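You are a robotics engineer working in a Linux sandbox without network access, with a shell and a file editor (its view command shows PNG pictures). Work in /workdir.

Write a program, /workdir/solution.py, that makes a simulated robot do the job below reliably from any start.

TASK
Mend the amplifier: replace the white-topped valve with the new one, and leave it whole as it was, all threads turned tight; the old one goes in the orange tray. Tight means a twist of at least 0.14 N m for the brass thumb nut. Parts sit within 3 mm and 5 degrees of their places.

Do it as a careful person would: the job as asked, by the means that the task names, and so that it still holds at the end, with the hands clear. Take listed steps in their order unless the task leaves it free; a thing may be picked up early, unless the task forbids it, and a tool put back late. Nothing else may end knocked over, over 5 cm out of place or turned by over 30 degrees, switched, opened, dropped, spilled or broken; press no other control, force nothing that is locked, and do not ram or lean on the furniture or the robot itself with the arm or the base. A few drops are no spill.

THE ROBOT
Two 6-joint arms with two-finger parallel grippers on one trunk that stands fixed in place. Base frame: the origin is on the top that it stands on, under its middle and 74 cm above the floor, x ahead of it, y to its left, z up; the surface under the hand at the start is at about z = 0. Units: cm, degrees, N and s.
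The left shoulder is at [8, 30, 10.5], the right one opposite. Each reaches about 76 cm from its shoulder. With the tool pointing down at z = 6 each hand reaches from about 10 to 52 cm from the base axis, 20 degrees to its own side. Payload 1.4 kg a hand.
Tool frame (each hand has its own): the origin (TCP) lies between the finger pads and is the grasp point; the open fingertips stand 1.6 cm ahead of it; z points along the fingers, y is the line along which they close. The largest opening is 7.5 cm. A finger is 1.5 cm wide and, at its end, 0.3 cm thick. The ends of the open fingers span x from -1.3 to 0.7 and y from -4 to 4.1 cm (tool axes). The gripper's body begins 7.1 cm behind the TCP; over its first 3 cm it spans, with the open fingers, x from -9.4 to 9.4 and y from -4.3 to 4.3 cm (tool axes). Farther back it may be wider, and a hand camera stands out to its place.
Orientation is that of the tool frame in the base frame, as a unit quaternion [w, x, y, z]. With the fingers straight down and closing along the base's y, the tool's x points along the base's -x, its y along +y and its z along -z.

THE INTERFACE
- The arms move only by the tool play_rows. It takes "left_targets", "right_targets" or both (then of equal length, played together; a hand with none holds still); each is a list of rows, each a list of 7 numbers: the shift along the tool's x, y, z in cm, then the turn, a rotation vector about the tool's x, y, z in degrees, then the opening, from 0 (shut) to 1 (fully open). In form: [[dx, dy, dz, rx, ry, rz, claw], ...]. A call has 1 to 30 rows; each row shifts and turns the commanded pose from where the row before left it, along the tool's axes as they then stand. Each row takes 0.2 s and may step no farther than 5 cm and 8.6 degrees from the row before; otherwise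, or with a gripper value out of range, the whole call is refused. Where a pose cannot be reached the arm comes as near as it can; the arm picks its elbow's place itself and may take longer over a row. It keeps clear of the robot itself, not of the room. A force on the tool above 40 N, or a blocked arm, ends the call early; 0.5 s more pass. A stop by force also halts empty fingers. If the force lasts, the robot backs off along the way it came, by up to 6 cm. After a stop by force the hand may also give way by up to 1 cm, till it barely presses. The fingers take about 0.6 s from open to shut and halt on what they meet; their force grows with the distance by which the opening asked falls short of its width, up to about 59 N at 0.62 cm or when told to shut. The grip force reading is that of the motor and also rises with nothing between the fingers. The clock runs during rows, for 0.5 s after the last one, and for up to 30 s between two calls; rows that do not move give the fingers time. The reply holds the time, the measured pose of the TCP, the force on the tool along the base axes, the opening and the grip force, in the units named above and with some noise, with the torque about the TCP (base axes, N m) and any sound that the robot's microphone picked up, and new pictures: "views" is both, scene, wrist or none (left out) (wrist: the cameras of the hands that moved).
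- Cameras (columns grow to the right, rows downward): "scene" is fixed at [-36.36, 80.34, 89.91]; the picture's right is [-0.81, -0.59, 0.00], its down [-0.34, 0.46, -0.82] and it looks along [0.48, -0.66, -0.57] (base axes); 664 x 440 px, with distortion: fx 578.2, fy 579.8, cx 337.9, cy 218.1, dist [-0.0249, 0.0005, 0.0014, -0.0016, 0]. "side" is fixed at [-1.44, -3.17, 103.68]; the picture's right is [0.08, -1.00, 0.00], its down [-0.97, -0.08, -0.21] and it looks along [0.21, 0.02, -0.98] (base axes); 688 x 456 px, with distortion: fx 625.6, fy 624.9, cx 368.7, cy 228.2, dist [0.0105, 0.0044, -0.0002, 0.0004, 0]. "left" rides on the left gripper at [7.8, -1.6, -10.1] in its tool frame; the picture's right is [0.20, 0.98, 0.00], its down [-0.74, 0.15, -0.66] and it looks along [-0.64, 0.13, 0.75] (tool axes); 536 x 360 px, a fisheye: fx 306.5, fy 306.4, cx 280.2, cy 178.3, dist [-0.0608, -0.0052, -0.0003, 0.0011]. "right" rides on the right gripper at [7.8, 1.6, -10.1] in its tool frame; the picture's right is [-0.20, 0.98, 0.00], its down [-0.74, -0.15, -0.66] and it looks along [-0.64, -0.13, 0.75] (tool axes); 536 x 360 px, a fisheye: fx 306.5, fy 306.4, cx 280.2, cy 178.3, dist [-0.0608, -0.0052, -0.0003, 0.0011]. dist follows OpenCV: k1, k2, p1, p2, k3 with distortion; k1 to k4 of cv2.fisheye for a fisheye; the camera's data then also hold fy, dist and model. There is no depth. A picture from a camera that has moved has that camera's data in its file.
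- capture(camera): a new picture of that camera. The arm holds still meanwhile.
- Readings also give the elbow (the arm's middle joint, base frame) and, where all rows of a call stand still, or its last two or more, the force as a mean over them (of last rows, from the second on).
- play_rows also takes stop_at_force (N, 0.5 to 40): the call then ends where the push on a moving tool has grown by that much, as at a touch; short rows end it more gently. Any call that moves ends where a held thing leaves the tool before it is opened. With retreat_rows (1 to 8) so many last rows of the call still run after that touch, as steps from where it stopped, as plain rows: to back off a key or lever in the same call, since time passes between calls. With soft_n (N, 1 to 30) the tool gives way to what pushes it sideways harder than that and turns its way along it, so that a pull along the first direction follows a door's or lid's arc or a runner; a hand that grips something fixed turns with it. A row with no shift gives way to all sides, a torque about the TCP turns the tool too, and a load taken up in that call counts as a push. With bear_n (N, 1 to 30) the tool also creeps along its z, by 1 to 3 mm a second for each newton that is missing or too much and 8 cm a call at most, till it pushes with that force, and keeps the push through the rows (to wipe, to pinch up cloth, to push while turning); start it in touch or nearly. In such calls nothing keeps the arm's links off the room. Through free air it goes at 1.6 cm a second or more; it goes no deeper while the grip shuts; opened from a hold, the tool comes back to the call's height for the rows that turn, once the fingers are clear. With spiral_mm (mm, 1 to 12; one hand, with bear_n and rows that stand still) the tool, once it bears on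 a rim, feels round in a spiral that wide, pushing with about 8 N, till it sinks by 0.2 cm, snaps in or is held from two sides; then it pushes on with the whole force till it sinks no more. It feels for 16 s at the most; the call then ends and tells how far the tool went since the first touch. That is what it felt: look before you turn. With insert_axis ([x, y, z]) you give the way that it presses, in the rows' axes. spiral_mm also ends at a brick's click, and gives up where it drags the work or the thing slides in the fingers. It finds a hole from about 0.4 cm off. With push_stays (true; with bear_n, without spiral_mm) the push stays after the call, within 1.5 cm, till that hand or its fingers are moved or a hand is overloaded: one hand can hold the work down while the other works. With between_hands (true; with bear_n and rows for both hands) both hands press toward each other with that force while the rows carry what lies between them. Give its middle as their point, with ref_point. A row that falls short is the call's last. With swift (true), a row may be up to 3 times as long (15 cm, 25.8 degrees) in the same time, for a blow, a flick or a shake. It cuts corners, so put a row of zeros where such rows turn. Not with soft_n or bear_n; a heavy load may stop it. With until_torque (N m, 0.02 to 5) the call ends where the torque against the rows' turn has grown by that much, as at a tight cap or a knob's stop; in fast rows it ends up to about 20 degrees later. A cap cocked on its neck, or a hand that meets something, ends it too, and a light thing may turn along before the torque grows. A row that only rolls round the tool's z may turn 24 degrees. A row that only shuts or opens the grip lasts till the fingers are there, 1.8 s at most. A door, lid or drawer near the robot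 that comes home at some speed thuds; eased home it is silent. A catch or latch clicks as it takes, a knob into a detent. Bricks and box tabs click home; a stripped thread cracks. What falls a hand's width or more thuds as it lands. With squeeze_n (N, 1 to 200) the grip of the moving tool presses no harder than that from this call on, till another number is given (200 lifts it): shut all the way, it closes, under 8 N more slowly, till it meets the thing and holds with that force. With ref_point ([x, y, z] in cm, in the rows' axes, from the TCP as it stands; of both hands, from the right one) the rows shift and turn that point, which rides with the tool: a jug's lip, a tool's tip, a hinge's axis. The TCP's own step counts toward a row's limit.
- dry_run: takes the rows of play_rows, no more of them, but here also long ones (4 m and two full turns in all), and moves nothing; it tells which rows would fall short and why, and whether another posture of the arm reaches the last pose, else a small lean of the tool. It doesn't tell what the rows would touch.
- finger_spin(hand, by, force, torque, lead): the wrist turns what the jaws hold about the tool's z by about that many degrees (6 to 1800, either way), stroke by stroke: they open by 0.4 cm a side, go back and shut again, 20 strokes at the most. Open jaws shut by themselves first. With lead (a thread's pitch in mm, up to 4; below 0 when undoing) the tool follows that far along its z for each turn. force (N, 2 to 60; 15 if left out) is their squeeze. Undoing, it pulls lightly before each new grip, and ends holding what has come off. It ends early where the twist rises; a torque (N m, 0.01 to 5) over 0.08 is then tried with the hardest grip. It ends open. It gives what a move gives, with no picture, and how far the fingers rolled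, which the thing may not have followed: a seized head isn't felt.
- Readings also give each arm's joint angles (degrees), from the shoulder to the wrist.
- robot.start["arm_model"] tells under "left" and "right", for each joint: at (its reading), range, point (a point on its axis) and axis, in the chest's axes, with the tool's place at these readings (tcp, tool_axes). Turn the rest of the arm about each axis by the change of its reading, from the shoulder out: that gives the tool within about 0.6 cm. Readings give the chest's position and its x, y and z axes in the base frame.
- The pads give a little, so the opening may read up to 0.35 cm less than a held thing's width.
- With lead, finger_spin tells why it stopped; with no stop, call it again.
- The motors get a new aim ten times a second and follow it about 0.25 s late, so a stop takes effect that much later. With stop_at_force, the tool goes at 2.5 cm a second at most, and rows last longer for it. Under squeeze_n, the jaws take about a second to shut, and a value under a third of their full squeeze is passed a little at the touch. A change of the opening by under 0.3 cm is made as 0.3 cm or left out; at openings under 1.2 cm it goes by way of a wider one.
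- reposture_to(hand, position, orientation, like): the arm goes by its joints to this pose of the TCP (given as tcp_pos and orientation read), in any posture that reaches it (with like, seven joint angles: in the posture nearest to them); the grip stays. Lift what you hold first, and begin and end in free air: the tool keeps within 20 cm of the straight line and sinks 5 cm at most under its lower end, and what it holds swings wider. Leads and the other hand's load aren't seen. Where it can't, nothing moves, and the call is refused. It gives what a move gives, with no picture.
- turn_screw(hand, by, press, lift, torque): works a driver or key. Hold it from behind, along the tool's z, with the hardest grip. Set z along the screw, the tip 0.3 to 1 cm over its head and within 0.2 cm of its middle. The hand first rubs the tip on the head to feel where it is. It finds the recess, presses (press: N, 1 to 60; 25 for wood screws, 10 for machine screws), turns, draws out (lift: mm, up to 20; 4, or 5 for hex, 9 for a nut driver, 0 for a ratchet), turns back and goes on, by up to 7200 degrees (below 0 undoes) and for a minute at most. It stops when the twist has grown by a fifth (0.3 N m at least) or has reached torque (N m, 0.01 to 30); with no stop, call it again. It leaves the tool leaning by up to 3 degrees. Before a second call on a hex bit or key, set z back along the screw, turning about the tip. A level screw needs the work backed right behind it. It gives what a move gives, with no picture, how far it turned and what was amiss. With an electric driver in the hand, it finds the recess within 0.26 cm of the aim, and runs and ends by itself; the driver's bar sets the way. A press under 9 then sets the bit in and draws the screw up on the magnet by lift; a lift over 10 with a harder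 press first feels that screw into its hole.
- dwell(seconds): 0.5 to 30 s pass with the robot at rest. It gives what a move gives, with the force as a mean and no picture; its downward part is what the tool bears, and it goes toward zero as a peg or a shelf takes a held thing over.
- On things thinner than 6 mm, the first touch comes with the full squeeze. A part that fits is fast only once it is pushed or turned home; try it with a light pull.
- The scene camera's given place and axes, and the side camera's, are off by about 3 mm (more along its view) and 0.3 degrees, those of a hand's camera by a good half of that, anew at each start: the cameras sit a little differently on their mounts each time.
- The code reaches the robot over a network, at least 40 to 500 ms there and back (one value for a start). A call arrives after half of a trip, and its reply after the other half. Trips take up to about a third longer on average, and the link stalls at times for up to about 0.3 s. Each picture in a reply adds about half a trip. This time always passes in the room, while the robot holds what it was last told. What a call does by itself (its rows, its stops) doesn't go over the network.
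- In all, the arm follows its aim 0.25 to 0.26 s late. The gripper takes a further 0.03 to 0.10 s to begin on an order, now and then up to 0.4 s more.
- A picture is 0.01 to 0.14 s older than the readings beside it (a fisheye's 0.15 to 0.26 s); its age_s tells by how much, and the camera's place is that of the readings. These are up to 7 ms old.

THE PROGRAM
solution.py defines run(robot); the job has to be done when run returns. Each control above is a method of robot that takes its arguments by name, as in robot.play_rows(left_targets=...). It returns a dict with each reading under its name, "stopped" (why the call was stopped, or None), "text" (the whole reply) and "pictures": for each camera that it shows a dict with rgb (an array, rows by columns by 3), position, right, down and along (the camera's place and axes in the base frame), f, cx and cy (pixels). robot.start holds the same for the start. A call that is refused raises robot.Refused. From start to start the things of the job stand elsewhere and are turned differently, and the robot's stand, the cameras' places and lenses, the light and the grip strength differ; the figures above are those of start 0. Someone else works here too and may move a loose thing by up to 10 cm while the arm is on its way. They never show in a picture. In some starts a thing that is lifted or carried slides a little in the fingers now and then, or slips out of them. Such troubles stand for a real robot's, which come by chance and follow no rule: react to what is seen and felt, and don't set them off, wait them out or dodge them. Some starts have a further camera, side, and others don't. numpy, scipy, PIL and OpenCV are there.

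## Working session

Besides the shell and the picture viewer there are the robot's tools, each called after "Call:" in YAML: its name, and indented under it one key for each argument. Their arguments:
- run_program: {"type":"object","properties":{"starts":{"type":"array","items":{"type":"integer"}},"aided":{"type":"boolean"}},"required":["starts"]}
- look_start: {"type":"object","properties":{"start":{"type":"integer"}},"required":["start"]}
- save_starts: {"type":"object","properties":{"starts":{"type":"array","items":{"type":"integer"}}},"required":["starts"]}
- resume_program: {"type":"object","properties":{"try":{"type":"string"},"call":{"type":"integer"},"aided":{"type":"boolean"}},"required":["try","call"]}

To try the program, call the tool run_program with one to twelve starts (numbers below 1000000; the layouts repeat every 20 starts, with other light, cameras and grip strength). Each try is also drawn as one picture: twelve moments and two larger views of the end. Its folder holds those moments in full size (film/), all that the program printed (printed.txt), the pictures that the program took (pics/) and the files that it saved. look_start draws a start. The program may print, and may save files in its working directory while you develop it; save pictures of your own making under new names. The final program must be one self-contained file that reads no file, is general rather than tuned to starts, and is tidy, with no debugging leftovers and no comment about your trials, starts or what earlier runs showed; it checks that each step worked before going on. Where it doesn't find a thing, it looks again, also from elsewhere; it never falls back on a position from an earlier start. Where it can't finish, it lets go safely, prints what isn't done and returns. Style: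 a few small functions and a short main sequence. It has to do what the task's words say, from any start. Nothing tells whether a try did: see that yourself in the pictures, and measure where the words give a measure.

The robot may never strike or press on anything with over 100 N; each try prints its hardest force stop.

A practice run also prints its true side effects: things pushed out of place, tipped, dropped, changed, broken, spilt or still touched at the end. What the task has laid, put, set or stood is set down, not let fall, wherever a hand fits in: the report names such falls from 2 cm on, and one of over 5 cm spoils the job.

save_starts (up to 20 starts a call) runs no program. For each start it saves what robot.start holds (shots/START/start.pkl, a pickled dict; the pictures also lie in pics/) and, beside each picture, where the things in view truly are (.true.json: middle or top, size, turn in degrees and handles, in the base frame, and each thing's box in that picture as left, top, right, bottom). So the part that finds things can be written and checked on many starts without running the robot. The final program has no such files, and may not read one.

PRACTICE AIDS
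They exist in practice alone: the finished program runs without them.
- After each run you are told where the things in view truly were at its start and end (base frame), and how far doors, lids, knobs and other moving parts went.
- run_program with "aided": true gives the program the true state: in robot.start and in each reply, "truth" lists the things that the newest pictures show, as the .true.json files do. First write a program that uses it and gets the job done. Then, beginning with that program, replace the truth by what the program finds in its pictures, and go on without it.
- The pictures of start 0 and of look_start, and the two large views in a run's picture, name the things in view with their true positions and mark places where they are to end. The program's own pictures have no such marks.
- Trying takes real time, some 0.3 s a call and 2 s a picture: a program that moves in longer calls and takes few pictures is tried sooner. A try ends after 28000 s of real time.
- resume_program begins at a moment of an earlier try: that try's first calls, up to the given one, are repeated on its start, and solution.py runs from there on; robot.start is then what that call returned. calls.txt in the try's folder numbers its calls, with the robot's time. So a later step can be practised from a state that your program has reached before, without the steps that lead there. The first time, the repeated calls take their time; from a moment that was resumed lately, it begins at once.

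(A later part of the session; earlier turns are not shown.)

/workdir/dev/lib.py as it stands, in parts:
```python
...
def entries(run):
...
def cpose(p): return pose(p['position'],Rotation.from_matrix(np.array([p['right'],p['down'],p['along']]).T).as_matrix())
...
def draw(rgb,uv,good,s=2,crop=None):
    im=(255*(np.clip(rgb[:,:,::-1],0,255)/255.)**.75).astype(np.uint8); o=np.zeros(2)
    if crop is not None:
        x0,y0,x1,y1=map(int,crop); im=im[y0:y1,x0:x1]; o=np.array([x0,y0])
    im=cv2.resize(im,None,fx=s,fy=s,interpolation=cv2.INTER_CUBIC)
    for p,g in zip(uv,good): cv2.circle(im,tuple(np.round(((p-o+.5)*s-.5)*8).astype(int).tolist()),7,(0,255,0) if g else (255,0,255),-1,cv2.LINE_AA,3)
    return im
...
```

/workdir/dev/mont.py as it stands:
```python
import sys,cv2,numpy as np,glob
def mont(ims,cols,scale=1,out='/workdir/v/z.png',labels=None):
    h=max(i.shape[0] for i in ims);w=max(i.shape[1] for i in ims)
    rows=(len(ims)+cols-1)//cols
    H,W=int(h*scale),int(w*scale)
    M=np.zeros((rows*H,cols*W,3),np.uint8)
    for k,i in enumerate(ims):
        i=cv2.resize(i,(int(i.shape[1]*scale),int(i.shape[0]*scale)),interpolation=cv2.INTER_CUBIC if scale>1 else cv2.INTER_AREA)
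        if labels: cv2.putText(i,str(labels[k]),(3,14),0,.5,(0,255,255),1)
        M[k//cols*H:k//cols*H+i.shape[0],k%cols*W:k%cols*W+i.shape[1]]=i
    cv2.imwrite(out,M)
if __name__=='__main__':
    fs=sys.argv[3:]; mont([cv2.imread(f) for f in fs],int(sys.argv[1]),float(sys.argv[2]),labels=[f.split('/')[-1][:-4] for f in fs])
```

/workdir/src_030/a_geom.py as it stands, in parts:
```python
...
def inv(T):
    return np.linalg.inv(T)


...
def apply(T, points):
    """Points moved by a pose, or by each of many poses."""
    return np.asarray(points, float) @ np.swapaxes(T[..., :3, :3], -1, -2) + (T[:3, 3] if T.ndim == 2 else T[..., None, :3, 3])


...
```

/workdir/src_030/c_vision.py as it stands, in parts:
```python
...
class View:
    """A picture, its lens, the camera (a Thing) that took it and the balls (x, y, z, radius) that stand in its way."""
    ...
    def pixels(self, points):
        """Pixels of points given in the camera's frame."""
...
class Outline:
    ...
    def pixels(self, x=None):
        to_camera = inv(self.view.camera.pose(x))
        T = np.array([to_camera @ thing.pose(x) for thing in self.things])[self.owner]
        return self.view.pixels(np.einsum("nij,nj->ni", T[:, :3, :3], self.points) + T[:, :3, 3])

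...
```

Call:
run_program:
  starts: [10,6,9,13,14,2,4,19,30,29,23,34]
  aided: true

```text
start 10: the program ran to its end; ended at 1372 s after 702 calls; force stops 0; side effects: none; picture: runs/032_start10/film.png
truly, at the start (base frame, cm): valve amplifier middle [16.5, 2.9, 8.0], turned -95.0 degrees; valve guard middle [13.3, 3.2, 14.1], turned -95.0 degrees; valve middle [13.7, 8.2, 8.8], turned -95.0 degrees; valve middle [31.4, -2.6, 1.5], turned -69.0 degrees; valve middle [12.8, -1.8, 8.8], turned -95.0 degrees; brass thumb nut middle [14.1, 12.9, 15.5], turned -95.0 degrees; brass thumb nut middle [12.4, -6.4, 15.5], turned -95.0 degrees; white-topped valve middle [13.3, 3.2, 8.8], turned -95.0 degrees; orange tray top [27.7, 25.0, 0.4], turned -90.0 degrees; orange tray middle [27.7, 25.0, 1.4], turned -90.0 degrees; microphone grille middle [27.7, 42.0, 2.4], turned -90.0 degrees; valve holder middle [26.7, -17.0, 1.7], turned 90.0 degrees; orange rubber damper middle [19.7, 43.0, 0.4], turned -90.0 degrees; blue microphone sleeve middle [27.7, 50.0, 3.3], turned -90.0 degrees; microphone capsule middle [12.7, 43.0, 1.1], turned -90.0 degrees; yellow foam liner middle [19.7, 50.0, 1.5], turned -90.0 degrees
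truly, at the end (base frame, cm): valve amplifier middle [16.5, 2.9, 8.0], turned -95.0 degrees; valve guard middle [13.2, 3.3, 14.1], turned -95.0 degrees; valve middle [13.7, 8.2, 8.8], turned -95.0 degrees; valve middle [13.3, 3.2, 8.8], turned -95.0 degrees; valve middle [12.8, -1.8, 8.8], turned -95.0 degrees; brass thumb nut middle [14.1, 12.9, 15.5], turned 46.0 degrees; brass thumb nut middle [12.4, -6.4, 15.5], turned 110.0 degrees; white-topped valve middle [28.7, 25.9, 1.9], turned -71.0 degrees; orange tray top [27.7, 25.0, 0.4], turned -90.0 degrees; orange tray middle [27.7, 25.0, 1.4], turned -90.0 degrees; valve holder middle [26.7, -17.0, 1.7], turned 90.0 degrees; microphone grille middle [27.7, 42.0, 2.4], turned -90.0 degrees; amplifier leaflet middle [47.6, 4.0, 13.3], turned -90.0 degrees; orange rubber damper middle [19.7, 43.0, 0.4], turned -90.0 degrees; blue microphone sleeve middle [27.7, 50.0, 3.3], turned -90.0 degrees; valve amplifier volume knob middle [8.0, -5.1, 2.7], turned to 0.0 degrees (shut -135.0, open 135.0)
truly, parts that move: valve amplifier volume knob turns from -135 (shut) to 135 (open) degrees: 0 at the start, 0 to 0 on the way, 0 at the end
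test: jam new valve grip (1,) [31.3 -2.4  1.5] 299
test: jam new valve grip None [30.2  1.3  1.5] 322
test: jam guard grip None [ 22.6 -26.6   0.7] 384
The new valve is in, the guard is on, both nuts are tight and the old valve lies in the tray.

start 6: the program ran to its end; ended at 2045 s after 892 calls; force stops 0; side effects: none; picture: runs/032_start6/film.png
truly, at the start (base frame, cm): valve amplifier middle [17.9, 3.6, 8.0], turned -85.0 degrees; valve guard middle [14.8, 3.4, 14.1], turned -85.0 degrees; valve middle [14.4, 8.4, 8.8], turned -85.0 degrees; valve middle [31.2, 3.3, 1.5], turned 176.0 degrees; valve middle [15.2, -1.6, 8.8], turned -85.0 degrees; brass thumb nut middle [14.0, 13.1, 15.5], turned -85.0 degrees; brass thumb nut middle [15.5, -6.3, 15.5], turned -85.0 degrees; white-topped valve middle [14.8, 3.4, 8.8], turned -85.0 degrees; orange tray top [27.7, 25.0, 0.4], turned -90.0 degrees; orange tray middle [27.7, 25.0, 1.4], turned -90.0 degrees; microphone grille middle [27.7, 42.0, 2.4], turned -90.0 degrees; valve holder middle [26.7, -17.0, 1.7], turned 90.0 degrees; blue microphone sleeve middle [27.7, 50.0, 3.3], turned -90.0 degrees; orange rubber damper middle [19.7, 43.0, 0.4], turned -90.0 degrees; amplifier leaflet middle [47.8, -0.9, 13.3], turned -88.0 degrees; yellow foam liner middle [19.7, 50.0, 1.5], turned -90.0 degrees
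truly, at the end (base frame, cm): valve amplifier middle [17.9, 3.6, 8.0], turned -85.0 degrees; valve guard middle [14.7, 3.4, 14.1], turned -86.0 degrees; valve middle [14.4, 8.4, 8.8], turned -85.0 degrees; valve middle [14.8, 3.4, 8.8], turned -85.0 degrees; valve middle [15.1, -1.6, 8.8], turned -85.0 degrees; brass thumb nut middle [14.0, 13.1, 15.5], turned 63.0 degrees; brass thumb nut middle [15.5, -6.3, 15.5], turned 70.0 degrees; white-topped valve middle [28.8, 25.4, 1.9], turned -70.0 degrees; orange tray top [27.7, 25.0, 0.4], turned -90.0 degrees; valve holder middle [26.7, -17.0, 1.7], turned 90.0 degrees; orange tray middle [27.7, 25.0, 1.4], turned -90.0 degrees; microphone grille middle [27.7, 42.0, 2.4], turned -90.0 degrees; amplifier leaflet middle [47.8, -0.9, 13.3], turned -88.0 degrees; orange rubber damper middle [19.7, 43.0, 0.4], turned -90.0 degrees; blue microphone sleeve middle [27.7, 50.0, 3.3], turned -90.0 degrees; valve amplifier volume knob middle [10.9, -5.7, 2.7], turned to 0.0 degrees (shut -135.0, open 135.0)
truly, parts that move: valve amplifier volume knob turns from -135 (shut) to 135 (open) degrees: 0 at the start, 0 to 0 on the way, 0 at the end
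test: jam new valve grip (0, 3) [30.7  3.4  1.5] 336
test: jam new valve grip (0, 1, 1) [30.4  0.2  1.5] 361
test: jam new valve grip (1, 1) [29.8 -1.5  1.5] 385
#391 the left arm is held up
Mishap at 'jam': the left arm is held up.
test: jam new valve grip (0, 3) [31.5 -1.9  1.5] 422
test: jam new valve grip (0, 3) [31.3 -3.5  1.5] 445
test: jam new valve grip (3,) [30.9 -5.2  1.5] 469
test: jam new valve grip None [28.8 -4.6  1.5] 493
test: jam guard grip None [ 42.3 -32.8   0.7] 580
The new valve is in, the guard is on, both nuts are tight and the old valve lies in the tray.

start 9: the program ran to its end; ended at 2375 s after 1263 calls; force stops 0; side effects: none; picture: runs/032_start9/film.png
truly, at the start (base frame, cm): valve amplifier middle [17.6, 6.2, 8.0], turned -76.0 degrees; valve guard middle [14.5, 5.5, 14.1], turned -76.0 degrees; valve middle [13.2, 10.3, 8.8], turned -76.0 degrees; valve middle [27.0, -11.9, 1.5], turned -112.0 degrees; valve middle [15.7, 0.6, 8.8], turned -76.0 degrees; brass thumb nut middle [12.0, 14.8, 15.5], turned -76.0 degrees; brass thumb nut middle [16.9, -3.9, 15.5], turned -76.0 degrees; white-topped valve middle [14.5, 5.4, 8.8], turned -76.0 degrees; orange tray top [27.7, 25.0, 0.4], turned -90.0 degrees; valve holder middle [26.7, -17.0, 1.7], turned 90.0 degrees; orange tray middle [27.7, 25.0, 1.4], turned -90.0 degrees; microphone grille middle [27.7, 42.0, 2.4], turned -90.0 degrees; blue microphone sleeve middle [27.7, 50.0, 3.3], turned -90.0 degrees; orange rubber damper middle [19.7, 43.0, 0.4], turned -90.0 degrees; amplifier leaflet middle [44.6, -4.3, 13.3], turned -90.0 degrees; yellow foam liner middle [19.7, 50.0, 1.5], turned -90.0 degrees
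truly, at the end (base frame, cm): valve amplifier middle [17.5, 6.2, 8.0], turned -76.0 degrees; valve guard middle [14.4, 5.4, 14.1], turned -76.0 degrees; valve middle [13.2, 10.3, 8.8], turned -76.0 degrees; valve middle [14.4, 5.4, 8.8], turned -76.0 degrees; valve middle [15.7, 0.6, 8.8], turned -76.0 degrees; brass thumb nut middle [12.0, 14.8, 15.5], turned -164.0 degrees; brass thumb nut middle [16.9, -3.9, 15.5], turned 19.0 degrees; white-topped valve middle [27.5, 26.3, 1.9], turned 111.0 degrees; orange tray top [27.7, 25.0, 0.4], turned -90.0 degrees; orange tray middle [27.7, 25.0, 1.4], turned -90.0 degrees; valve holder middle [26.6, -17.1, 1.7], turned 90.0 degrees; amplifier leaflet middle [44.6, -4.3, 13.3], turned -90.0 degrees; microphone grille middle [27.7, 42.0, 2.4], turned -90.0 degrees; orange rubber damper middle [19.7, 43.0, 0.4], turned -90.0 degrees; blue microphone sleeve middle [27.7, 50.0, 3.3], turned -90.0 degrees; valve amplifier volume knob middle [12.2, -4.2, 2.7], turned to -0.0 degrees (shut -135.0, open 135.0)
truly, parts that move: valve amplifier volume knob turns from -135 (shut) to 135 (open) degrees: 0 at the start, 0 to 0 on the way, -0 at the end
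test: jam new valve grip (1, 1) [ 27.4 -11.6   1.5] 548
test: jam new valve grip () [30.3 -6.5  1.5] 572
#616 no way to bring the new valve to its place
Mishap at 'plug in': no way to bring the new valve to its place.
#675 no way to bring the new valve to its place
Mishap at 'plug in': no way to bring the new valve to its place.
test: jam guard grip None [42.5 29.2  0.7] 778
The new valve is in, the guard is on, both nuts are tight and the old valve lies in the tray.

start 13: the program ran to its end; ended at 1903 s after 959 calls; force stops 0; side effects: none; picture: runs/032_start13/film.png
truly, at the start (base frame, cm): valve amplifier middle [31.5, -3.6, 8.0], turned -79.0 degrees; valve guard middle [28.3, -4.2, 14.1], turned -79.0 degrees; valve middle [27.4, 0.7, 8.8], turned -79.0 degrees; valve middle [46.7, -7.9, 1.5], turned 26.0 degrees; valve middle [29.3, -9.1, 8.8], turned -79.0 degrees; brass thumb nut middle [26.5, 5.3, 15.5], turned -79.0 degrees; brass thumb nut middle [30.2, -13.7, 15.5], turned -79.0 degrees; white-topped valve middle [28.3, -4.2, 8.8], turned -79.0 degrees; orange tray top [42.7, 20.0, 0.4], turned -90.0 degrees; microphone grille middle [42.7, 37.0, 2.4], turned -90.0 degrees; valve holder middle [41.7, -22.0, 1.7], turned 90.0 degrees; orange tray middle [42.7, 20.0, 1.4], turned -90.0 degrees; orange rubber damper middle [34.7, 38.0, 0.4], turned -90.0 degrees; blue microphone sleeve middle [42.7, 45.0, 3.3], turned -90.0 degrees; microphone capsule middle [27.7, 38.0, 1.1], turned -90.0 degrees; yellow foam liner middle [34.7, 45.0, 1.5], turned -90.0 degrees
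truly, at the end (base frame, cm): valve amplifier middle [31.5, -3.6, 8.0], turned -79.0 degrees; valve guard middle [28.3, -4.2, 14.1], turned -79.0 degrees; valve middle [27.4, 0.7, 8.8], turned -79.0 degrees; valve middle [28.3, -4.2, 8.8], turned -79.0 degrees; valve middle [29.3, -9.1, 8.8], turned -79.0 degrees; brass thumb nut middle [26.4, 5.3, 15.5], turned -11.0 degrees; brass thumb nut middle [30.2, -13.7, 15.5], turned 45.0 degrees; white-topped valve middle [43.8, 19.8, 1.9], turned 26.0 degrees; orange tray top [42.7, 20.0, 0.4], turned -90.0 degrees; valve amplifier volume knob middle [25.6, -13.7, 2.7], turned to 0.0 degrees (shut -135.0, open 135.0); valve holder middle [41.7, -22.0, 1.7], turned 90.0 degrees; orange tray middle [42.7, 20.0, 1.4], turned -90.0 degrees; microphone capsule middle [27.7, 38.0, 1.1], turned -90.0 degrees; microphone grille middle [42.7, 37.0, 2.4], turned -90.0 degrees; orange rubber damper middle [34.7, 38.0, 0.4], turned -90.0 degrees; yellow foam liner middle [34.7, 45.0, 1.5], turned -90.0 degrees
truly, parts that move: valve amplifier volume knob turns from -135 (shut) to 135 (open) degrees: 0 at the start, 0 to 0 on the way, 0 at the end
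test: jam new valve grip (0, 1) [47.  -7.8  1.5] 328
test: jam new valve grip (0, 1) [46.6 -6.3  1.5] 352
test: jam new valve grip (1,) [45.3 -3.3  1.5] 378
test: jam new valve grip () [41.8 -4.4  1.5] 404
#436 no way to bring the new valve to its place
Mishap at 'plug in': no way to bring the new valve to its place.
test: jam guard grip None [ 32.5 -30.    0.7] 597
The new valve is in, the guard is on, both nuts are tight and the old valve lies in the tray.

start 14: the program ran to its end; ended at 1910 s after 1048 calls; force stops 0; side effects: none; picture: runs/032_start14/film.png
truly, at the start (base frame, cm): valve amplifier middle [22.8, 5.2, 8.0], turned -95.0 degrees; valve guard middle [19.6, 5.5, 14.1], turned -95.0 degrees; valve middle [20.1, 10.5, 8.8], turned -95.0 degrees; valve middle [34.7, -11.1, 1.5], turned -150.0 degrees; valve middle [19.1, 0.6, 8.8], turned -95.0 degrees; brass thumb nut middle [20.5, 15.2, 15.5], turned -95.0 degrees; brass thumb nut middle [18.7, -4.1, 15.5], turned -95.0 degrees; white-topped valve middle [19.6, 5.5, 8.8], turned -95.0 degrees; orange tray top [25.5, 23.1, 0.4], turned 93.0 degrees; microphone grille middle [32.7, 42.0, 2.4], turned -90.0 degrees; valve holder middle [31.7, -17.0, 1.7], turned 90.0 degrees; orange tray middle [25.5, 23.1, 1.4], turned 93.0 degrees; orange rubber damper middle [24.7, 43.0, 0.4], turned -90.0 degrees; blue microphone sleeve middle [32.7, 50.0, 3.3], turned -90.0 degrees; yellow foam liner middle [24.7, 50.0, 1.5], turned -90.0 degrees; microphone capsule middle [17.7, 43.0, 1.1], turned -90.0 degrees
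truly, at the end (base frame, cm): valve amplifier middle [22.8, 5.2, 8.0], turned -95.0 degrees; valve guard middle [19.6, 5.6, 14.1], turned -96.0 degrees; valve middle [20.1, 10.5, 8.8], turned -95.0 degrees; valve middle [19.6, 5.5, 8.8], turned -95.0 degrees; valve middle [19.1, 0.6, 8.8], turned -95.0 degrees; brass thumb nut middle [20.5, 15.2, 15.5], turned -11.0 degrees; brass thumb nut middle [18.7, -4.1, 15.5], turned 16.0 degrees; white-topped valve middle [26.5, 23.7, 1.9], turned 114.0 degrees; orange tray top [25.5, 23.1, 0.4], turned 92.0 degrees; valve holder middle [31.7, -17.0, 1.7], turned 90.0 degrees; orange tray middle [25.5, 23.1, 1.4], turned 92.0 degrees; microphone grille middle [32.7, 42.0, 2.4], turned -90.0 degrees; amplifier leaflet middle [51.5, -0.3, 13.3], turned -92.0 degrees; orange rubber damper middle [24.7, 43.0, 0.4], turned -90.0 degrees; valve amplifier volume knob middle [14.2, -2.8, 2.7], turned to 0.0 degrees (shut -135.0, open 135.0); microphone capsule middle [17.7, 43.0, 1.1], turned -90.0 degrees
truly, parts that move: valve amplifier volume knob turns from -135 (shut) to 135 (open) degrees: 0 at the start, 0 to 0 on the way, 0 at the end
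test: jam new valve grip (0, 0) [ 34.4 -10.9   1.5] 332
test: jam new valve grip () [ 35.2 -12.5   1.5] 356
#388 no way to bring the new valve to its place
Mishap at 'plug in': no way to bring the new valve to its place.
#576 the new valve does not go in
Mishap at 'plug in': the new valve does not go in.
test: jam guard grip None [ 41.9 -32.1   0.7] 656
#661 the guard is not where it was
Mishap at 'put guard on': the guard is not where it was.
The new valve is in, the guard is on, both nuts are tight and the old valve lies in the tray.

start 2: the program ran to its end; ended at 1641 s after 979 calls; force stops 0; side effects: none; picture: runs/032_start2/film.png
truly, at the start (base frame, cm): valve amplifier middle [17.2, -5.6, 8.0], turned -83.0 degrees; valve guard middle [14.1, -6.0, 14.1], turned -83.0 degrees; valve middle [13.4, -1.1, 8.8], turned -83.0 degrees; valve middle [36.3, -20.0, 1.5], turned -23.0 degrees; valve middle [14.7, -11.0, 8.8], turned -83.0 degrees; brass thumb nut middle [12.9, 3.6, 15.5], turned -83.0 degrees; brass thumb nut middle [15.2, -15.7, 15.5], turned -83.0 degrees; white-topped valve middle [14.1, -6.0, 8.8], turned -83.0 degrees; orange tray top [30.6, 15.8, 0.4], turned -148.0 degrees; microphone grille middle [32.7, 42.0, 2.4], turned -90.0 degrees; valve holder middle [31.7, -17.0, 1.7], turned 90.0 degrees; orange tray middle [30.6, 15.8, 1.4], turned -148.0 degrees; orange rubber damper middle [24.7, 43.0, 0.4], turned -90.0 degrees; blue microphone sleeve middle [32.7, 50.0, 3.3], turned -90.0 degrees; yellow foam liner middle [24.7, 50.0, 1.5], turned -90.0 degrees; amplifier leaflet middle [53.0, -3.8, 13.3], turned -90.0 degrees
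truly, at the end (base frame, cm): valve amplifier middle [17.2, -5.6, 8.0], turned -83.0 degrees; valve guard middle [14.1, -6.1, 14.1], turned -83.0 degrees; valve middle [13.4, -1.1, 8.8], turned -83.0 degrees; valve middle [14.0, -6.0, 8.8], turned -84.0 degrees; valve middle [14.7, -11.0, 8.8], turned -83.0 degrees; brass thumb nut middle [12.9, 3.6, 15.5], turned -173.0 degrees; brass thumb nut middle [15.2, -15.7, 15.5], turned -57.0 degrees; white-topped valve middle [30.9, 17.2, 1.9], turned -170.0 degrees; orange tray top [30.6, 15.8, 0.4], turned -148.0 degrees; valve holder middle [31.7, -17.0, 1.7], turned 90.0 degrees; orange tray middle [30.6, 15.8, 1.4], turned -148.0 degrees; valve amplifier volume knob middle [10.6, -15.3, 2.7], turned to 0.0 degrees (shut -135.0, open 135.0); microphone grille middle [32.7, 42.0, 2.4], turned -90.0 degrees; amplifier leaflet middle [53.0, -3.8, 13.3], turned -90.0 degrees; orange rubber damper middle [24.7, 43.0, 0.4], turned -90.0 degrees; microphone capsule middle [17.7, 43.0, 1.1], turned -90.0 degrees
truly, parts that move: valve amplifier volume knob turns from -135 (shut) to 135 (open) degrees: 0 at the start, 0 to 0 on the way, 0 at the end
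test: jam new valve grip None [ 36.7 -19.8   1.5] 429
test: jam guard grip (1, 1, 1, 1) [43.6 27.8  0.7] 515
test: jam guard grip None [43.8 30.6  0.7] 539
The new valve is in, the guard is on, both nuts are tight and the old valve lies in the tray.

start 4: the program ran to its end; ended at 1453 s after 905 calls; force stops 0; side effects: none; picture: runs/032_start4/film.png
truly, at the start (base frame, cm): valve amplifier middle [17.7, -6.2, 8.0], turned -83.0 degrees; valve guard middle [14.6, -6.6, 14.1], turned -83.0 degrees; valve middle [14.0, -1.6, 8.8], turned -83.0 degrees; valve middle [17.7, 20.8, 1.5], turned 31.0 degrees; valve middle [15.1, -11.6, 8.8], turned -83.0 degrees; brass thumb nut middle [13.5, 3.0, 15.5], turned -83.0 degrees; brass thumb nut middle [15.7, -16.2, 15.5], turned -83.0 degrees; white-topped valve middle [14.6, -6.6, 8.8], turned -83.0 degrees; orange tray top [30.8, 24.1, 0.4], turned -84.0 degrees; orange tray middle [30.8, 24.1, 1.4], turned -84.0 degrees; microphone grille middle [32.7, 47.0, 2.4], turned -90.0 degrees; valve holder middle [31.7, -12.0, 1.7], turned 90.0 degrees; amplifier leaflet middle [51.5, 10.8, 13.3], turned -94.0 degrees; orange rubber damper middle [24.7, 48.0, 0.4], turned -90.0 degrees; blue microphone sleeve middle [32.7, 55.0, 3.3], turned -90.0 degrees; microphone capsule middle [17.7, 48.0, 1.1], turned -90.0 degrees
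truly, at the end (base frame, cm): valve amplifier middle [17.7, -6.2, 8.0], turned -83.0 degrees; valve guard middle [14.6, -6.7, 14.1], turned -84.0 degrees; valve middle [14.0, -1.6, 8.8], turned -83.0 degrees; valve middle [14.6, -6.6, 8.8], turned -83.0 degrees; valve middle [15.1, -11.6, 8.8], turned -83.0 degrees; brass thumb nut middle [13.4, 3.0, 15.5], turned -37.0 degrees; brass thumb nut middle [15.7, -16.2, 15.5], turned -2.0 degrees; white-topped valve middle [31.6, 22.1, 1.9], turned 101.0 degrees; orange tray top [30.8, 24.1, 0.4], turned -84.0 degrees; orange tray middle [30.8, 24.1, 1.4], turned -84.0 degrees; valve holder middle [31.7, -12.0, 1.7], turned 90.0 degrees; amplifier leaflet middle [51.5, 10.8, 13.3], turned -94.0 degrees; valve amplifier volume knob middle [11.1, -15.9, 2.7], turned to 0.0 degrees (shut -135.0, open 135.0); microphone grille middle [32.7, 47.0, 2.4], turned -90.0 degrees; orange rubber damper middle [24.7, 48.0, 0.4], turned -90.0 degrees; microphone capsule middle [17.7, 48.0, 1.1], turned -90.0 degrees
truly, parts that move: valve amplifier volume knob turns from -135 (shut) to 135 (open) degrees: 0 at the start, 0 to 0 on the way, 0 at the end
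test: jam new valve grip None [17.8 21.1  1.5] 366
test: jam guard grip None [24.4 13.   0.7] 436
The new valve is in, the guard is on, both nuts are tight and the old valve lies in the tray.

start 19: the program ran to its end; ended at 2910 s after 1013 calls; force stops 0; side effects: none; picture: runs/032_start19/film.png
truly, at the start (base frame, cm): valve amplifier middle [22.3, -7.5, 8.0], turned -129.0 degrees; valve guard middle [19.8, -5.5, 14.1], turned -129.0 degrees; valve middle [22.9, -1.6, 8.8], turned -129.0 degrees; valve middle [40.1, -10.6, 1.5], turned -134.0 degrees; valve middle [16.6, -9.3, 8.8], turned -129.0 degrees; brass thumb nut middle [25.9, 2.1, 15.5], turned -129.0 degrees; brass thumb nut middle [13.7, -13.0, 15.5], turned -129.0 degrees; white-topped valve middle [19.8, -5.5, 8.8], turned -129.0 degrees; orange tray top [37.7, 15.0, 0.4], turned -90.0 degrees; microphone grille middle [37.7, 32.0, 2.4], turned -90.0 degrees; valve holder middle [36.7, -27.0, 1.7], turned 90.0 degrees; blue microphone sleeve middle [37.7, 40.0, 3.3], turned -90.0 degrees; orange rubber damper middle [29.7, 33.0, 0.4], turned -90.0 degrees; yellow foam liner middle [29.7, 40.0, 1.5], turned -90.0 degrees; orange tray middle [37.7, 15.0, 1.4], turned -90.0 degrees; microphone capsule middle [22.7, 33.0, 1.1], turned -90.0 degrees
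truly, at the end (base frame, cm): valve amplifier middle [22.3, -7.5, 8.0], turned -129.0 degrees; valve guard middle [19.8, -5.5, 14.1], turned -129.0 degrees; valve middle [22.9, -1.6, 8.8], turned -129.0 degrees; valve middle [40.1, -10.6, 1.5], turned -134.0 degrees; valve middle [16.6, -9.3, 8.8], turned -129.0 degrees; brass thumb nut middle [26.1, 2.6, 16.3], turned -21.0 degrees; brass thumb nut middle [13.7, -13.0, 15.5], turned -129.0 degrees; white-topped valve middle [19.8, -5.5, 8.8], turned -129.0 degrees; orange tray top [37.7, 15.0, 0.4], turned -90.0 degrees; valve holder middle [36.7, -27.0, 1.7], turned 90.0 degrees; microphone grille middle [37.7, 32.0, 2.4], turned -90.0 degrees; microphone capsule middle [22.7, 33.0, 1.1], turned -90.0 degrees; orange rubber damper middle [29.7, 33.0, 0.4], turned -90.0 degrees; orange tray middle [37.7, 15.0, 1.4], turned -90.0 degrees; blue microphone sleeve middle [37.7, 40.0, 3.3], turned -90.0 degrees; yellow foam liner middle [29.7, 40.0, 1.5], turned -90.0 degrees
truly, parts that move: valve amplifier volume knob turns from -135 (shut) to 135 (open) degrees: 0 at the start, 0 to 0 on the way, 0 at the end
#195 the thumb nut slipped out of the fingers
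Mishap at 'take off': the thumb nut slipped out of the fingers.
#318 the thumb nut is nowhere to be seen
Mishap at 'take off': the thumb nut is nowhere to be seen.
#435 the thumb nut is nowhere to be seen
Mishap at 'take off': the thumb nut is nowhere to be seen.
#557 the thumb nut is nowhere to be seen
Mishap at 'take off': the thumb nut is nowhere to be seen.
#678 the thumb nut is nowhere to be seen
Mishap at 'take off': the thumb nut is nowhere to be seen.
#785 the thumb nut is nowhere to be seen
Mishap at 'take off': the thumb nut is nowhere to be seen.
#888 the thumb nut is nowhere to be seen
Mishap at 'take off': the thumb nut is nowhere to be seen.
#1008 the thumb nut is nowhere to be seen
Mishap at 'take off': the thumb nut is nowhere to be seen.
Stopped: 'take off' does not succeed. Not done: put the old valve in the tray, plug in the new valve, screw the thumb nuts tight.

start 30: the program ran to its end; ended at 1845 s after 917 calls; force stops 0; side effects: none; picture: runs/032_start30/film.png
truly, at the start (base frame, cm): valve amplifier middle [16.5, 2.9, 8.0], turned -95.0 degrees; valve guard middle [13.3, 3.2, 14.1], turned -95.0 degrees; valve middle [13.7, 8.2, 8.8], turned -95.0 degrees; valve middle [31.4, -2.6, 1.5], turned -69.0 degrees; valve middle [12.8, -1.8, 8.8], turned -95.0 degrees; brass thumb nut middle [14.1, 12.9, 15.5], turned -95.0 degrees; brass thumb nut middle [12.4, -6.4, 15.5], turned -95.0 degrees; white-topped valve middle [13.3, 3.2, 8.8], turned -95.0 degrees; orange tray top [27.7, 25.0, 0.4], turned -90.0 degrees; orange tray middle [27.7, 25.0, 1.4], turned -90.0 degrees; microphone grille middle [27.7, 42.0, 2.4], turned -90.0 degrees; orange rubber damper middle [19.7, 43.0, 0.4], turned -90.0 degrees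; valve holder middle [26.7, -17.0, 1.7], turned 90.0 degrees; blue microphone sleeve middle [27.7, 50.0, 3.3], turned -90.0 degrees; microphone capsule middle [12.7, 43.0, 1.1], turned -90.0 degrees; yellow foam liner middle [19.7, 50.0, 1.5], turned -90.0 degrees
truly, at the end (base frame, cm): valve amplifier middle [16.5, 3.0, 8.0], turned -95.0 degrees; valve guard middle [13.2, 3.3, 14.1], turned -95.0 degrees; valve middle [13.7, 8.2, 8.8], turned -95.0 degrees; valve middle [13.3, 3.2, 8.8], turned -95.0 degrees; valve middle [12.8, -1.8, 8.8], turned -95.0 degrees; brass thumb nut middle [14.1, 12.9, 15.5], turned -134.0 degrees; brass thumb nut middle [12.4, -6.4, 15.5], turned 107.0 degrees; white-topped valve middle [28.7, 25.9, 1.9], turned -71.0 degrees; orange tray top [27.7, 25.0, 0.4], turned -90.0 degrees; orange tray middle [27.7, 25.0, 1.4], turned -90.0 degrees; valve holder middle [26.7, -17.0, 1.7], turned 90.0 degrees; amplifier leaflet middle [47.6, 4.0, 13.3], turned -90.0 degrees; microphone grille middle [27.7, 42.0, 2.4], turned -90.0 degrees; orange rubber damper middle [19.7, 43.0, 0.4], turned -90.0 degrees; blue microphone sleeve middle [27.7, 50.0, 3.3], turned -90.0 degrees; microphone capsule middle [12.7, 43.0, 1.1], turned -90.0 degrees
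truly, parts that move: valve amplifier volume knob turns from -135 (shut) to 135 (open) degrees: 0 at the start, 0 to 0 on the way, 0 at the end
test: jam new valve pins (1, 1) [31.2 -2.5  1.5] 309
test: jam new valve pins (1,) [29.7  2.4  1.5] 331
test: jam new valve pins () [28.7  7.2  1.5] 358
#374 the new valve is not where it was
Mishap at 'plug in': the new valve is not where it was.
#406 the new valve is not where it was
Mishap at 'plug in': the new valve is not where it was.
#466 the new valve is not where it was
Mishap at 'plug in': the new valve is not where it was.
test: jam guard grip None [ 22.5 -26.7   0.7] 592
The new valve is in, the guard is on, both nuts are tight and the old valve lies in the tray.

start 29: the program ran to its end; ended at 1848 s after 962 calls; force stops 0; side effects: none; picture: runs/032_start29/film.png
truly, at the start (base frame, cm): valve amplifier middle [17.6, 6.2, 8.0], turned -76.0 degrees; valve guard middle [14.5, 5.5, 14.1], turned -76.0 degrees; valve middle [13.2, 10.3, 8.8], turned -76.0 degrees; valve middle [27.0, -11.9, 1.5], turned -112.0 degrees; valve middle [15.7, 0.6, 8.8], turned -76.0 degrees; brass thumb nut middle [12.0, 14.8, 15.5], turned -76.0 degrees; brass thumb nut middle [16.9, -3.9, 15.5], turned -76.0 degrees; white-topped valve middle [14.5, 5.4, 8.8], turned -76.0 degrees; orange tray top [27.7, 25.0, 0.4], turned -90.0 degrees; valve holder middle [26.7, -17.0, 1.7], turned 90.0 degrees; orange tray middle [27.7, 25.0, 1.4], turned -90.0 degrees; microphone grille middle [27.7, 42.0, 2.4], turned -90.0 degrees; blue microphone sleeve middle [27.7, 50.0, 3.3], turned -90.0 degrees; orange rubber damper middle [19.7, 43.0, 0.4], turned -90.0 degrees; amplifier leaflet middle [44.6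, -4.3, 13.3], turned -90.0 degrees; yellow foam liner middle [19.7, 50.0, 1.5], turned -90.0 degrees
truly, at the end (base frame, cm): valve amplifier middle [17.5, 6.2, 8.0], turned -76.0 degrees; valve guard middle [14.3, 5.5, 14.1], turned -76.0 degrees; valve middle [13.2, 10.3, 8.8], turned -76.0 degrees; valve middle [14.4, 5.4, 8.8], turned -75.0 degrees; valve middle [15.7, 0.6, 8.8], turned -76.0 degrees; brass thumb nut middle [12.0, 14.8, 15.5], turned -163.0 degrees; brass thumb nut middle [16.8, -4.0, 15.5], turned -31.0 degrees; white-topped valve middle [28.7, 25.5, 1.9], turned -69.0 degrees; orange tray top [27.7, 25.0, 0.4], turned -90.0 degrees; orange tray middle [27.7, 25.0, 1.4], turned -90.0 degrees; valve holder middle [26.7, -17.0, 1.7], turned 90.0 degrees; amplifier leaflet middle [44.6, -4.3, 13.3], turned -90.0 degrees; microphone grille middle [27.7, 42.0, 2.4], turned -90.0 degrees; orange rubber damper middle [19.7, 43.0, 0.4], turned -90.0 degrees; blue microphone sleeve middle [27.7, 50.0, 3.3], turned -90.0 degrees; valve amplifier volume knob middle [12.2, -4.2, 2.7], turned to -0.0 degrees (shut -135.0, open 135.0)
truly, parts that move: valve amplifier volume knob turns from -135 (shut) to 135 (open) degrees: 0 at the start, 0 to 0 on the way, -0 at the end
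test: jam new valve pins None [ 27.2 -11.8   1.5] 416
test: jam guard grip None [43.7 32.1  0.7] 512
The new valve is in, the guard is on, both nuts are tight and the old valve lies in the tray.

start 23: the program ran to its end; ended at 1878 s after 975 calls; force stops 0; side effects: none; picture: runs/032_start23/film.png
truly, at the start (base frame, cm): valve amplifier middle [16.2, 5.1, 8.0], turned -80.0 degrees; valve guard middle [13.1, 4.5, 14.1], turned -80.0 degrees; valve middle [12.2, 9.4, 8.8], turned -80.0 degrees; valve middle [23.8, -12.4, 1.5], turned -99.0 degrees; valve middle [14.0, -0.4, 8.8], turned -80.0 degrees; brass thumb nut middle [11.3, 14.0, 15.5], turned -80.0 degrees; brass thumb nut middle [14.8, -5.1, 15.5], turned -80.0 degrees; white-topped valve middle [13.1, 4.5, 8.8], turned -80.0 degrees; orange tray top [32.7, 20.0, 0.4], turned -90.0 degrees; microphone grille middle [32.7, 37.0, 2.4], turned -90.0 degrees; valve holder middle [31.7, -22.0, 1.7], turned 90.0 degrees; orange tray middle [32.7, 20.0, 1.4], turned -90.0 degrees; blue microphone sleeve middle [32.7, 45.0, 3.3], turned -90.0 degrees; orange rubber damper middle [24.7, 38.0, 0.4], turned -90.0 degrees; yellow foam liner middle [24.7, 45.0, 1.5], turned -90.0 degrees; microphone capsule middle [17.7, 38.0, 1.1], turned -90.0 degrees
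truly, at the end (base frame, cm): valve amplifier middle [16.2, 5.1, 8.0], turned -80.0 degrees; valve guard middle [13.0, 4.5, 14.1], turned -80.0 degrees; valve middle [12.2, 9.4, 8.8], turned -80.0 degrees; valve middle [13.1, 4.5, 8.8], turned -79.0 degrees; valve middle [14.0, -0.4, 8.8], turned -80.0 degrees; brass thumb nut middle [11.3, 14.0, 15.5], turned 153.0 degrees; brass thumb nut middle [14.8, -5.1, 15.5], turned 12.0 degrees; white-topped valve middle [32.6, 21.8, 1.9], turned 89.0 degrees; orange tray top [32.7, 20.0, 0.4], turned -90.0 degrees; valve holder middle [31.7, -22.0, 1.7], turned 90.0 degrees; orange tray middle [32.7, 20.0, 1.4], turned -90.0 degrees; microphone grille middle [32.7, 37.0, 2.4], turned -90.0 degrees; orange rubber damper middle [24.7, 38.0, 0.4], turned -90.0 degrees; blue microphone sleeve middle [32.7, 45.0, 3.3], turned -90.0 degrees; microphone capsule middle [17.7, 38.0, 1.1], turned -90.0 degrees; amplifier leaflet middle [51.5, -2.0, 13.3], turned -90.0 degrees
truly, parts that move: valve amplifier volume knob turns from -135 (shut) to 135 (open) degrees: 0 at the start, 0 to 0 on the way, -0 at the end
test: jam new valve pins None [ 23.8 -12.3   1.5] 391
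#503 no way to bring the new valve to its place
Mishap at 'plug in': no way to bring the new valve to its place.
test: jam guard grip None [32.  -0.5  0.7] 547
The new valve is in, the guard is on, both nuts are tight and the old valve lies in the tray.

start 34: the program ran to its end; ended at 1539 s after 807 calls; force stops 0; side effects: none; picture: runs/032_start34/film.png
truly, at the start (base frame, cm): valve amplifier middle [22.8, 5.2, 8.0], turned -95.0 degrees; valve guard middle [19.6, 5.5, 14.1], turned -95.0 degrees; valve middle [20.1, 10.5, 8.8], turned -95.0 degrees; valve middle [34.7, -11.1, 1.5], turned -150.0 degrees; valve middle [19.1, 0.6, 8.8], turned -95.0 degrees; brass thumb nut middle [20.5, 15.2, 15.5], turned -95.0 degrees; brass thumb nut middle [18.7, -4.1, 15.5], turned -95.0 degrees; white-topped valve middle [19.6, 5.5, 8.8], turned -95.0 degrees; orange tray top [25.5, 23.1, 0.4], turned 93.0 degrees; microphone grille middle [32.7, 42.0, 2.4], turned -90.0 degrees; valve holder middle [31.7, -17.0, 1.7], turned 90.0 degrees; orange tray middle [25.5, 23.1, 1.4], turned 93.0 degrees; orange rubber damper middle [24.7, 43.0, 0.4], turned -90.0 degrees; blue microphone sleeve middle [32.7, 50.0, 3.3], turned -90.0 degrees; yellow foam liner middle [24.7, 50.0, 1.5], turned -90.0 degrees; microphone capsule middle [17.7, 43.0, 1.1], turned -90.0 degrees
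truly, at the end (base frame, cm): valve amplifier middle [22.9, 5.2, 8.0], turned -96.0 degrees; valve guard middle [19.6, 5.5, 14.1], turned -96.0 degrees; valve middle [20.2, 10.5, 8.8], turned -96.0 degrees; valve middle [19.7, 5.6, 8.8], turned -96.0 degrees; valve middle [19.2, 0.6, 8.8], turned -96.0 degrees; brass thumb nut middle [20.7, 15.2, 15.5], turned 19.0 degrees; brass thumb nut middle [18.7, -4.1, 15.5], turned 153.0 degrees; white-topped valve middle [26.7, 20.8, 1.9], turned 97.0 degrees; orange tray top [25.5, 23.0, 0.4], turned 92.0 degrees; valve holder middle [31.7, -17.0, 1.7], turned 90.0 degrees; orange tray middle [25.5, 23.0, 1.4], turned 92.0 degrees; microphone grille middle [32.7, 42.0, 2.4], turned -90.0 degrees; orange rubber damper middle [24.7, 43.0, 0.4], turned -90.0 degrees; amplifier leaflet middle [51.5, -0.3, 13.3], turned -92.0 degrees; valve amplifier volume knob middle [14.3, -2.7, 2.7], turned to 0.0 degrees (shut -135.0, open 135.0); microphone capsule middle [17.7, 43.0, 1.1], turned -90.0 degrees
truly, parts that move: valve amplifier volume knob turns from -135 (shut) to 135 (open) degrees: 0 at the start, 0 to 0 on the way, 0 at the end
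test: jam new valve pins None [ 34.4 -11.1   1.5] 344
test: jam guard grip (1, 1, 1) [ 25.1 -26.3   0.7] 409
test: jam guard grip (1, 1) [ 24.1 -28.9   0.7] 436
test: jam guard grip None [ 23.  -31.7   0.7] 461
The new valve is in, the guard is on, both nuts are tight and the old valve lies in the tray.
```

```bash
cd /workdir; cp final_030.py solution.py; grep -n "MISHAP" runs/032_start19/log.txt | head -2 | cut -c1-250; awk '/#18[0-9] look/,0' runs/032_start19/log.txt | grep -vE "viewpoint|carve" | cut -c1-230 | head -60
```

```text
122:MISHAP the thumb nut slipped out of the fingers [('take_off', 1803), ('unscrew', 1756), ('slide', 765), ('run_rows', 718), ('call', 1002), ('check_hold', 616)]
243:MISHAP the thumb nut is nowhere to be seen [('check_places', 1907), ('find_again', 1895), ('locate', 1263)]
  #181 look ri ampli 0.79/126 guard 0.97/430 nut 0.94/54 nut 0.00/0 valve 0.78/41 valve 0.39/18 valve 0.50/12
  #181 look ri ampli 0.79/126 guard 0.97/430 nut 0.91/54 nut 0.00/0 valve 0.78/41 valve 0.50/12
stroke right 16 h 0.64 t 360.3
  #187 look ri ampli 0.89/74 guard 0.87/278 nut 0.87/55 nut 0.00/0 valve 0.00/0 valve 0.00/0 valve 0.00/0
stroke right 16 h 0.66 t 371.6
  #195 play_rows 378.6 ['stopped in row 1 (right hand): the held thing left the tool; the commanded pose is now the measured one']
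MISHAP the thumb nut slipped out of the fingers [('take_off', 1803), ('unscrew', 1756), ('slide', 765), ('run_rows', 718), ('call', 1002), ('check_hold', 616)]
===== take_off 1 t 378.6 call 195
candidates amplifier [(0.58, 22.5, -8.0, 230), (0.39, 23.5, -8.5, 50), (0.39, 29.0, -13.0, 50), (0.38, 43.0, -47.5, 180)]
recognise amplifier [0.75 0.76 0.75 0.3 ] [19.98 -5.61  0.  ] lean 0
  #203 look sc ampli 0.80/188
  #204 look sc ampli 0.80/188 guard 0.93/255 nut 0.88/16 valve 0.84/19 valve 0.89/19 valve 0.89/18
  #205 look si ampli 0.66/225 guard 0.90/281 nut 1.00/19 valve 0.71/7 valve 0.67/9 valve 0.75/12
  #207 look le ampli 0.69/223 guard 0.91/181 nut 0.00/0 valve 0.85/27 valve 0.61/23 valve 0.65/20
candidates thumb nut [(0.35, 37.5, -8.0, 0), (0.35, 36.5, 22.5, 0), (0.29, 29.0, 32.0, 0)]
recognise thumb nut [-0.11 -0.11 -0.11 -0.06 -0.07 -0.11 -0.11 -0.06 -0.03 -0.11] [26.15  2.93  1.03] lean 90
recognise thumb nut [-0.1  -0.1  -0.01 -0.04 -0.11 -0.11  0.04  0.   -0.02 -0.11] [38.3  -8.    1.03] lean 90
recognise thumb nut [-0.11 -0.05 -0.1  -0.11 -0.11 -0.09 -0.11 -0.09 -0.11 -0.1 ] [36.86 21.23  1.46] lean 180
recognise thumb nut [0.22 0.19 0.19 0.3  0.13 0.15 0.14 0.29 0.12 0.35] [28.48 34.5   1.03] lean 90
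recognise thumb nut [0.1  0.11 0.08 0.3  0.14 0.13 0.12 0.16 0.15 0.33] [28.49 34.32  1.03] lean 90
recognise thumb nut [ 0.07  0.09 -0.04  0.2   0.14  0.12  0.06  0.09  0.09  0.21] [28.49 34.26  1.03] lean 90
recognise thumb nut [0.43 0.36 0.43 0.44 0.45 0.54 0.29 0.22 0.44 0.48 0.36 0.32] [26.26  3.05 15.83] lean 90
recognise thumb nut [0.22 0.28 0.22 0.19 0.25 0.38 0.2  0.27 0.3  0.27 0.26 0.24] [26.33  3.16 15.83] lean 90
recognise thumb nut [0.16 0.26 0.16 0.18 0.23 0.35 0.3  0.2  0.19 0.32 0.26 0.23] [26.31  3.29 15.83] lean 90
  #229 look le ampli 0.69/179 guard 0.85/89 nut 0.00/0 valve 1.00/7 valve 0.00/0 valve 0.00/0
  #232 look ri ampli 0.77/185 guard 0.82/17 nut 0.00/0 valve 0.00/0 valve 0.00/0 valve 0.00/0
  #235 look ri ampli 0.72/159 guard 0.94/142 nut 0.00/0 valve 0.73/26 valve 0.83/29 valve 0.50/12
candidates thumb nut [(0.58, 23.0, 33.0, 0), (0.4, 37.5, -8.0, 0), (0.39, 29.0, 32.0, 0), (0.36, 29.5, 39.0, 0)]
recognise thumb nut [-0.11 -0.11 -0.04 -0.11 -0.11 -0.02 -0.11 -0.11 -0.11  0.03] [25.58  2.7   1.03] lean 90
recognise thumb nut [0.45 0.48 0.5  0.33 0.42 0.33 0.33 0.39 0.33 0.31] [21.88 33.17  1.03] lean 90
recognise thumb nut [0.17 0.24 0.39 0.32 0.38 0.34 0.27 0.27 0.34 0.3 ] [21.77 33.36  1.03] lean 90
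recognise thumb nut [0.12 0.15 0.35 0.3  0.25 0.35 0.23 0.27 0.33 0.21] [23.75 32.24  1.03] lean 90
recognise thumb nut [ 0.07 -0.01 -0.11  0.13 -0.11  0.29  0.13  0.17  0.15  0.21] [38.17 -8.5   1.03] lean 90
recognise thumb nut [0.19 0.05 0.17 0.28 0.15 0.11 0.09 0.19 0.07 0.43] [28.28 34.29  1.03] lean 90
recognise thumb nut [ 0.13  0.11  0.13  0.16  0.15  0.11  0.14  0.09 -0.01  0.24] [28.56 34.21  1.03] lean 90
recognise thumb nut [ 0.31  0.25  0.28  0.21  0.17  0.08  0.21 -0.11  0.31  0.22] [29.73 35.1   1.03] lean 90
recognise thumb nut [0.15 0.08 0.2  0.09 0.2  0.1  0.03 0.3  0.1  0.2 ] [24.31 33.73  1.03] lean 90
recognise thumb nut [0.35 0.29 0.35 0.33 0.33 0.28 0.32 0.44 0.42 0.32 0.4  0.24] [25.96  2.48 15.83] lean 90
recognise thumb nut [0.2  0.24 0.2  0.15 0.22 0.26 0.32 0.35 0.2  0.33 0.17 0.22] [25.77  2.52 15.83] lean 90
recognise thumb nut [0.2  0.3  0.2  0.1  0.36 0.32 0.32 0.27 0.29 0.34 0.26 0.29] [27.14  3.08 15.83] lean 90
  #267 look ri ampli 0.34/61 guard 0.00/0 nut 0.00/0 valve 0.87/23 valve 0.00/0 valve 0.00/0
  #267 look ri guard 0.00/0 nut 0.00/0 valve 0.87/23 valve 0.00/0 valve 0.00/0
  #270 look le ampli 0.98/45 guard 0.00/0 nut 0.00/0 valve 0.00/0 valve 0.00/0 valve 0.00/0
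  #272 look le ampli 0.54/162 guard 0.93/135 nut 0.98/46 valve 0.00/0 valve 0.00/0 valve 0.00/0
  #275 look ri ampli 0.67/110 guard 0.00/0 nut 0.00/0 valve 0.00/0 valve 0.00/0 valve 0.00/0
  #278 look le ampli 0.76/33 guard 0.00/0 nut 0.00/0 valve 0.00/0 valve 0.00/0 valve 0.00/0
  #280 look le ampli 0.40/45 guard 0.00/0 nut 0.00/0 valve 0.00/0 valve 0.00/0 valve 0.00/0
  #280 look le guard 0.00/0 nut 0.00/0 valve 0.00/0 valve 0.00/0 valve 0.00/0
  #283 look ri ampli 0.00/0 guard 0.00/0 nut 0.00/0 valve 0.00/0 valve 0.00/0 valve 0.00/0
  #285 look ri ampli 0.00/0 guard 0.00/0 nut 0.00/0 valve 0.00/0 valve 0.00/0 valve 0.00/0
candidates thumb nut [(0.74, 23.0, 33.0, 0), (0.42, 37.5, -8.0, 0), (0.41, 29.5, 32.0, 0), (0.39, 30.0, 39.5, 0)]
recognise thumb nut [-0.11 -0.11  0.01 -0.11 -0.08  0.02 -0.04 -0.11 -0.03  0.01] [26.71  1.57  1.03] lean 90
recognise thumb nut [0.24 0.31 0.35 0.29 0.36 0.46 0.42 0.3  0.37 0.37] [24.29 32.1   1.03] lean 90
recognise thumb nut [0.11 0.21 0.29 0.13 0.25 0.22 0.25 0.17 0.32 0.31] [22.87 34.17  1.03] lean 90
recognise thumb nut [0.21 0.08 0.3  0.19 0.2  0.16 0.28 0.12 0.32 0.16] [22.73 34.2   1.03] lean 90
recognise thumb nut [-0.11 -0.01 -0.11 -0.11  0.34  0.2  -0.11 -0.11  0.03 -0.11] [37.57 -8.71  1.03] lean 90
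recognise thumb nut [-0.11 -0.06 -0.11 -0.11  0.09  0.08 -0.11 -0.08  0.07 -0.11] [37.57 -8.71  1.03] lean 90
recognise thumb nut [0.21 0.08 0.35 0.31 0.19 0.52 0.44 0.15 0.15 0.38] [24.15 32.32  1.03] lean 90
recognise thumb nut [0.22 0.08 0.22 0.29 0.36 0.29 0.24 0.18 0.08 0.3 ] [23.18 32.09  1.03] lean 90
recognise thumb nut [0.18 0.09 0.24 0.31 0.14 0.17 0.21 0.18 0.1  0.21] [28.64 31.69  1.03] lean 90
```

```bash
cd /workdir/dev; cat > nz.py <<'E'
from lib import *
L=entries('032_start19'); ims=[]; lab=[]
for e in L[186:266]:
    if e['n']<200:
        r=e['reply']; print(e['n'],e['control'],r.get('right_tcp_pos'),r.get('right_gripper_width'),r.get('right_force'),len(e['args'].get('right_targets',[])),e['args'].get('squeeze_n'),r['stopped'])
    for c,p in (e['reply'].get('pictures') or {}).items():
        t=[t for t in e['reply'].get('truth',[]) if t['name']=='brass thumb nut' and t['centre'][0]>24]
        if t and c in('left','right'):
            if len(ims)<3: print(t)
            class C: cast=0; pose=lambda s:cpose(p)
            v=View(p,C(),np.zeros((1,4))); uv=v.pixels(apply(inv(v.eye),np.array(t[0]['centre']))).astype(int)
            im=np.pad(p['rgb'],((100,100),(100,100),(0,0)))[uv[1]+40:uv[1]+160,uv[0]+40:uv[0]+160]
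            if im.shape[:2]==(120,120): ims.append(draw(im,[],[],3)); lab.append(str(e['n']))
mont(ims[:15],5,labels=lab)
E
python3 nz.py
```

```text
186 play_rows [25.68, 1.78, 17.24] 3.49 [1.6, -1.1, -0.5] 5 None None
187 capture None None None 0 None None
[{'name': 'brass thumb nut', 'centre': [25.9, 2.1, 16.1], 'size': [2.1, 2.1, 1.5], 'yaw': -23.0, 'tilt': 0, 'foot_top_z': [15.4, 16.9]}]
188 play_rows [25.52, 1.77, 17.33] 3.49 [1.0, -1.1, -3.0] 1 None None
189 play_rows [25.69, 1.81, 17.47] 3.49 [3.0, 5.1, 2.0] 1 None None
190 play_rows [25.66, 1.8, 17.89] 3.49 [-5.7, -9.1, -6.4] 1 None None
191 play_rows [25.61, 1.67, 17.45] 3.49 [-2.0, -3.0, -2.0] 1 None None
192 play_rows [25.78, 1.84, 17.62] 3.49 [-6.1, -8.5, -8.9] 1 None None
193 play_rows [25.84, 1.77, 17.67] 1.98 [-1.8, -1.8, 0.6] 1 25 None
194 play_rows [25.94, 1.89, 19.01] 2.05 [-4.4, -6.0, -5.0] 5 None None
195 play_rows [25.88, 1.99, 19.31] 0.0 [0.4, 0.8, 0.6] 2 None stopped in row 1 (right hand): the held thing left the tool; the commanded pose is now the measured one
196 play_rows [25.84, 2.01, 19.3] 1.41 [1.5, 2.0, 2.4] 1 200 None
197 reposture_to [25.83, 2.02, 19.3] 1.41 [-0.9, -0.3, -0.5] 0 None None
198 play_rows [25.88, 1.76, 21.66] 1.41 [0.2, -0.4, -1.4] 5 None None
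199 play_rows [30.29, -23.51, 35.46] 1.41 [1.0, 2.1, 3.6] 16 None None
[{'name': 'brass thumb nut', 'centre': [26.1, 2.6, 16.3], 'size': [2.1, 2.1, 1.5], 'yaw': -21.0, 'tilt': 48, 'foot_top_z': [15.0, 17.6]}]
[{'name': 'brass thumb nut', 'centre': [26.1, 2.6, 16.3], 'size': [2.1, 2.1, 1.5], 'yaw': -21.0, 'tilt': 48, 'foot_top_z': [15.0, 17.6]}]
```

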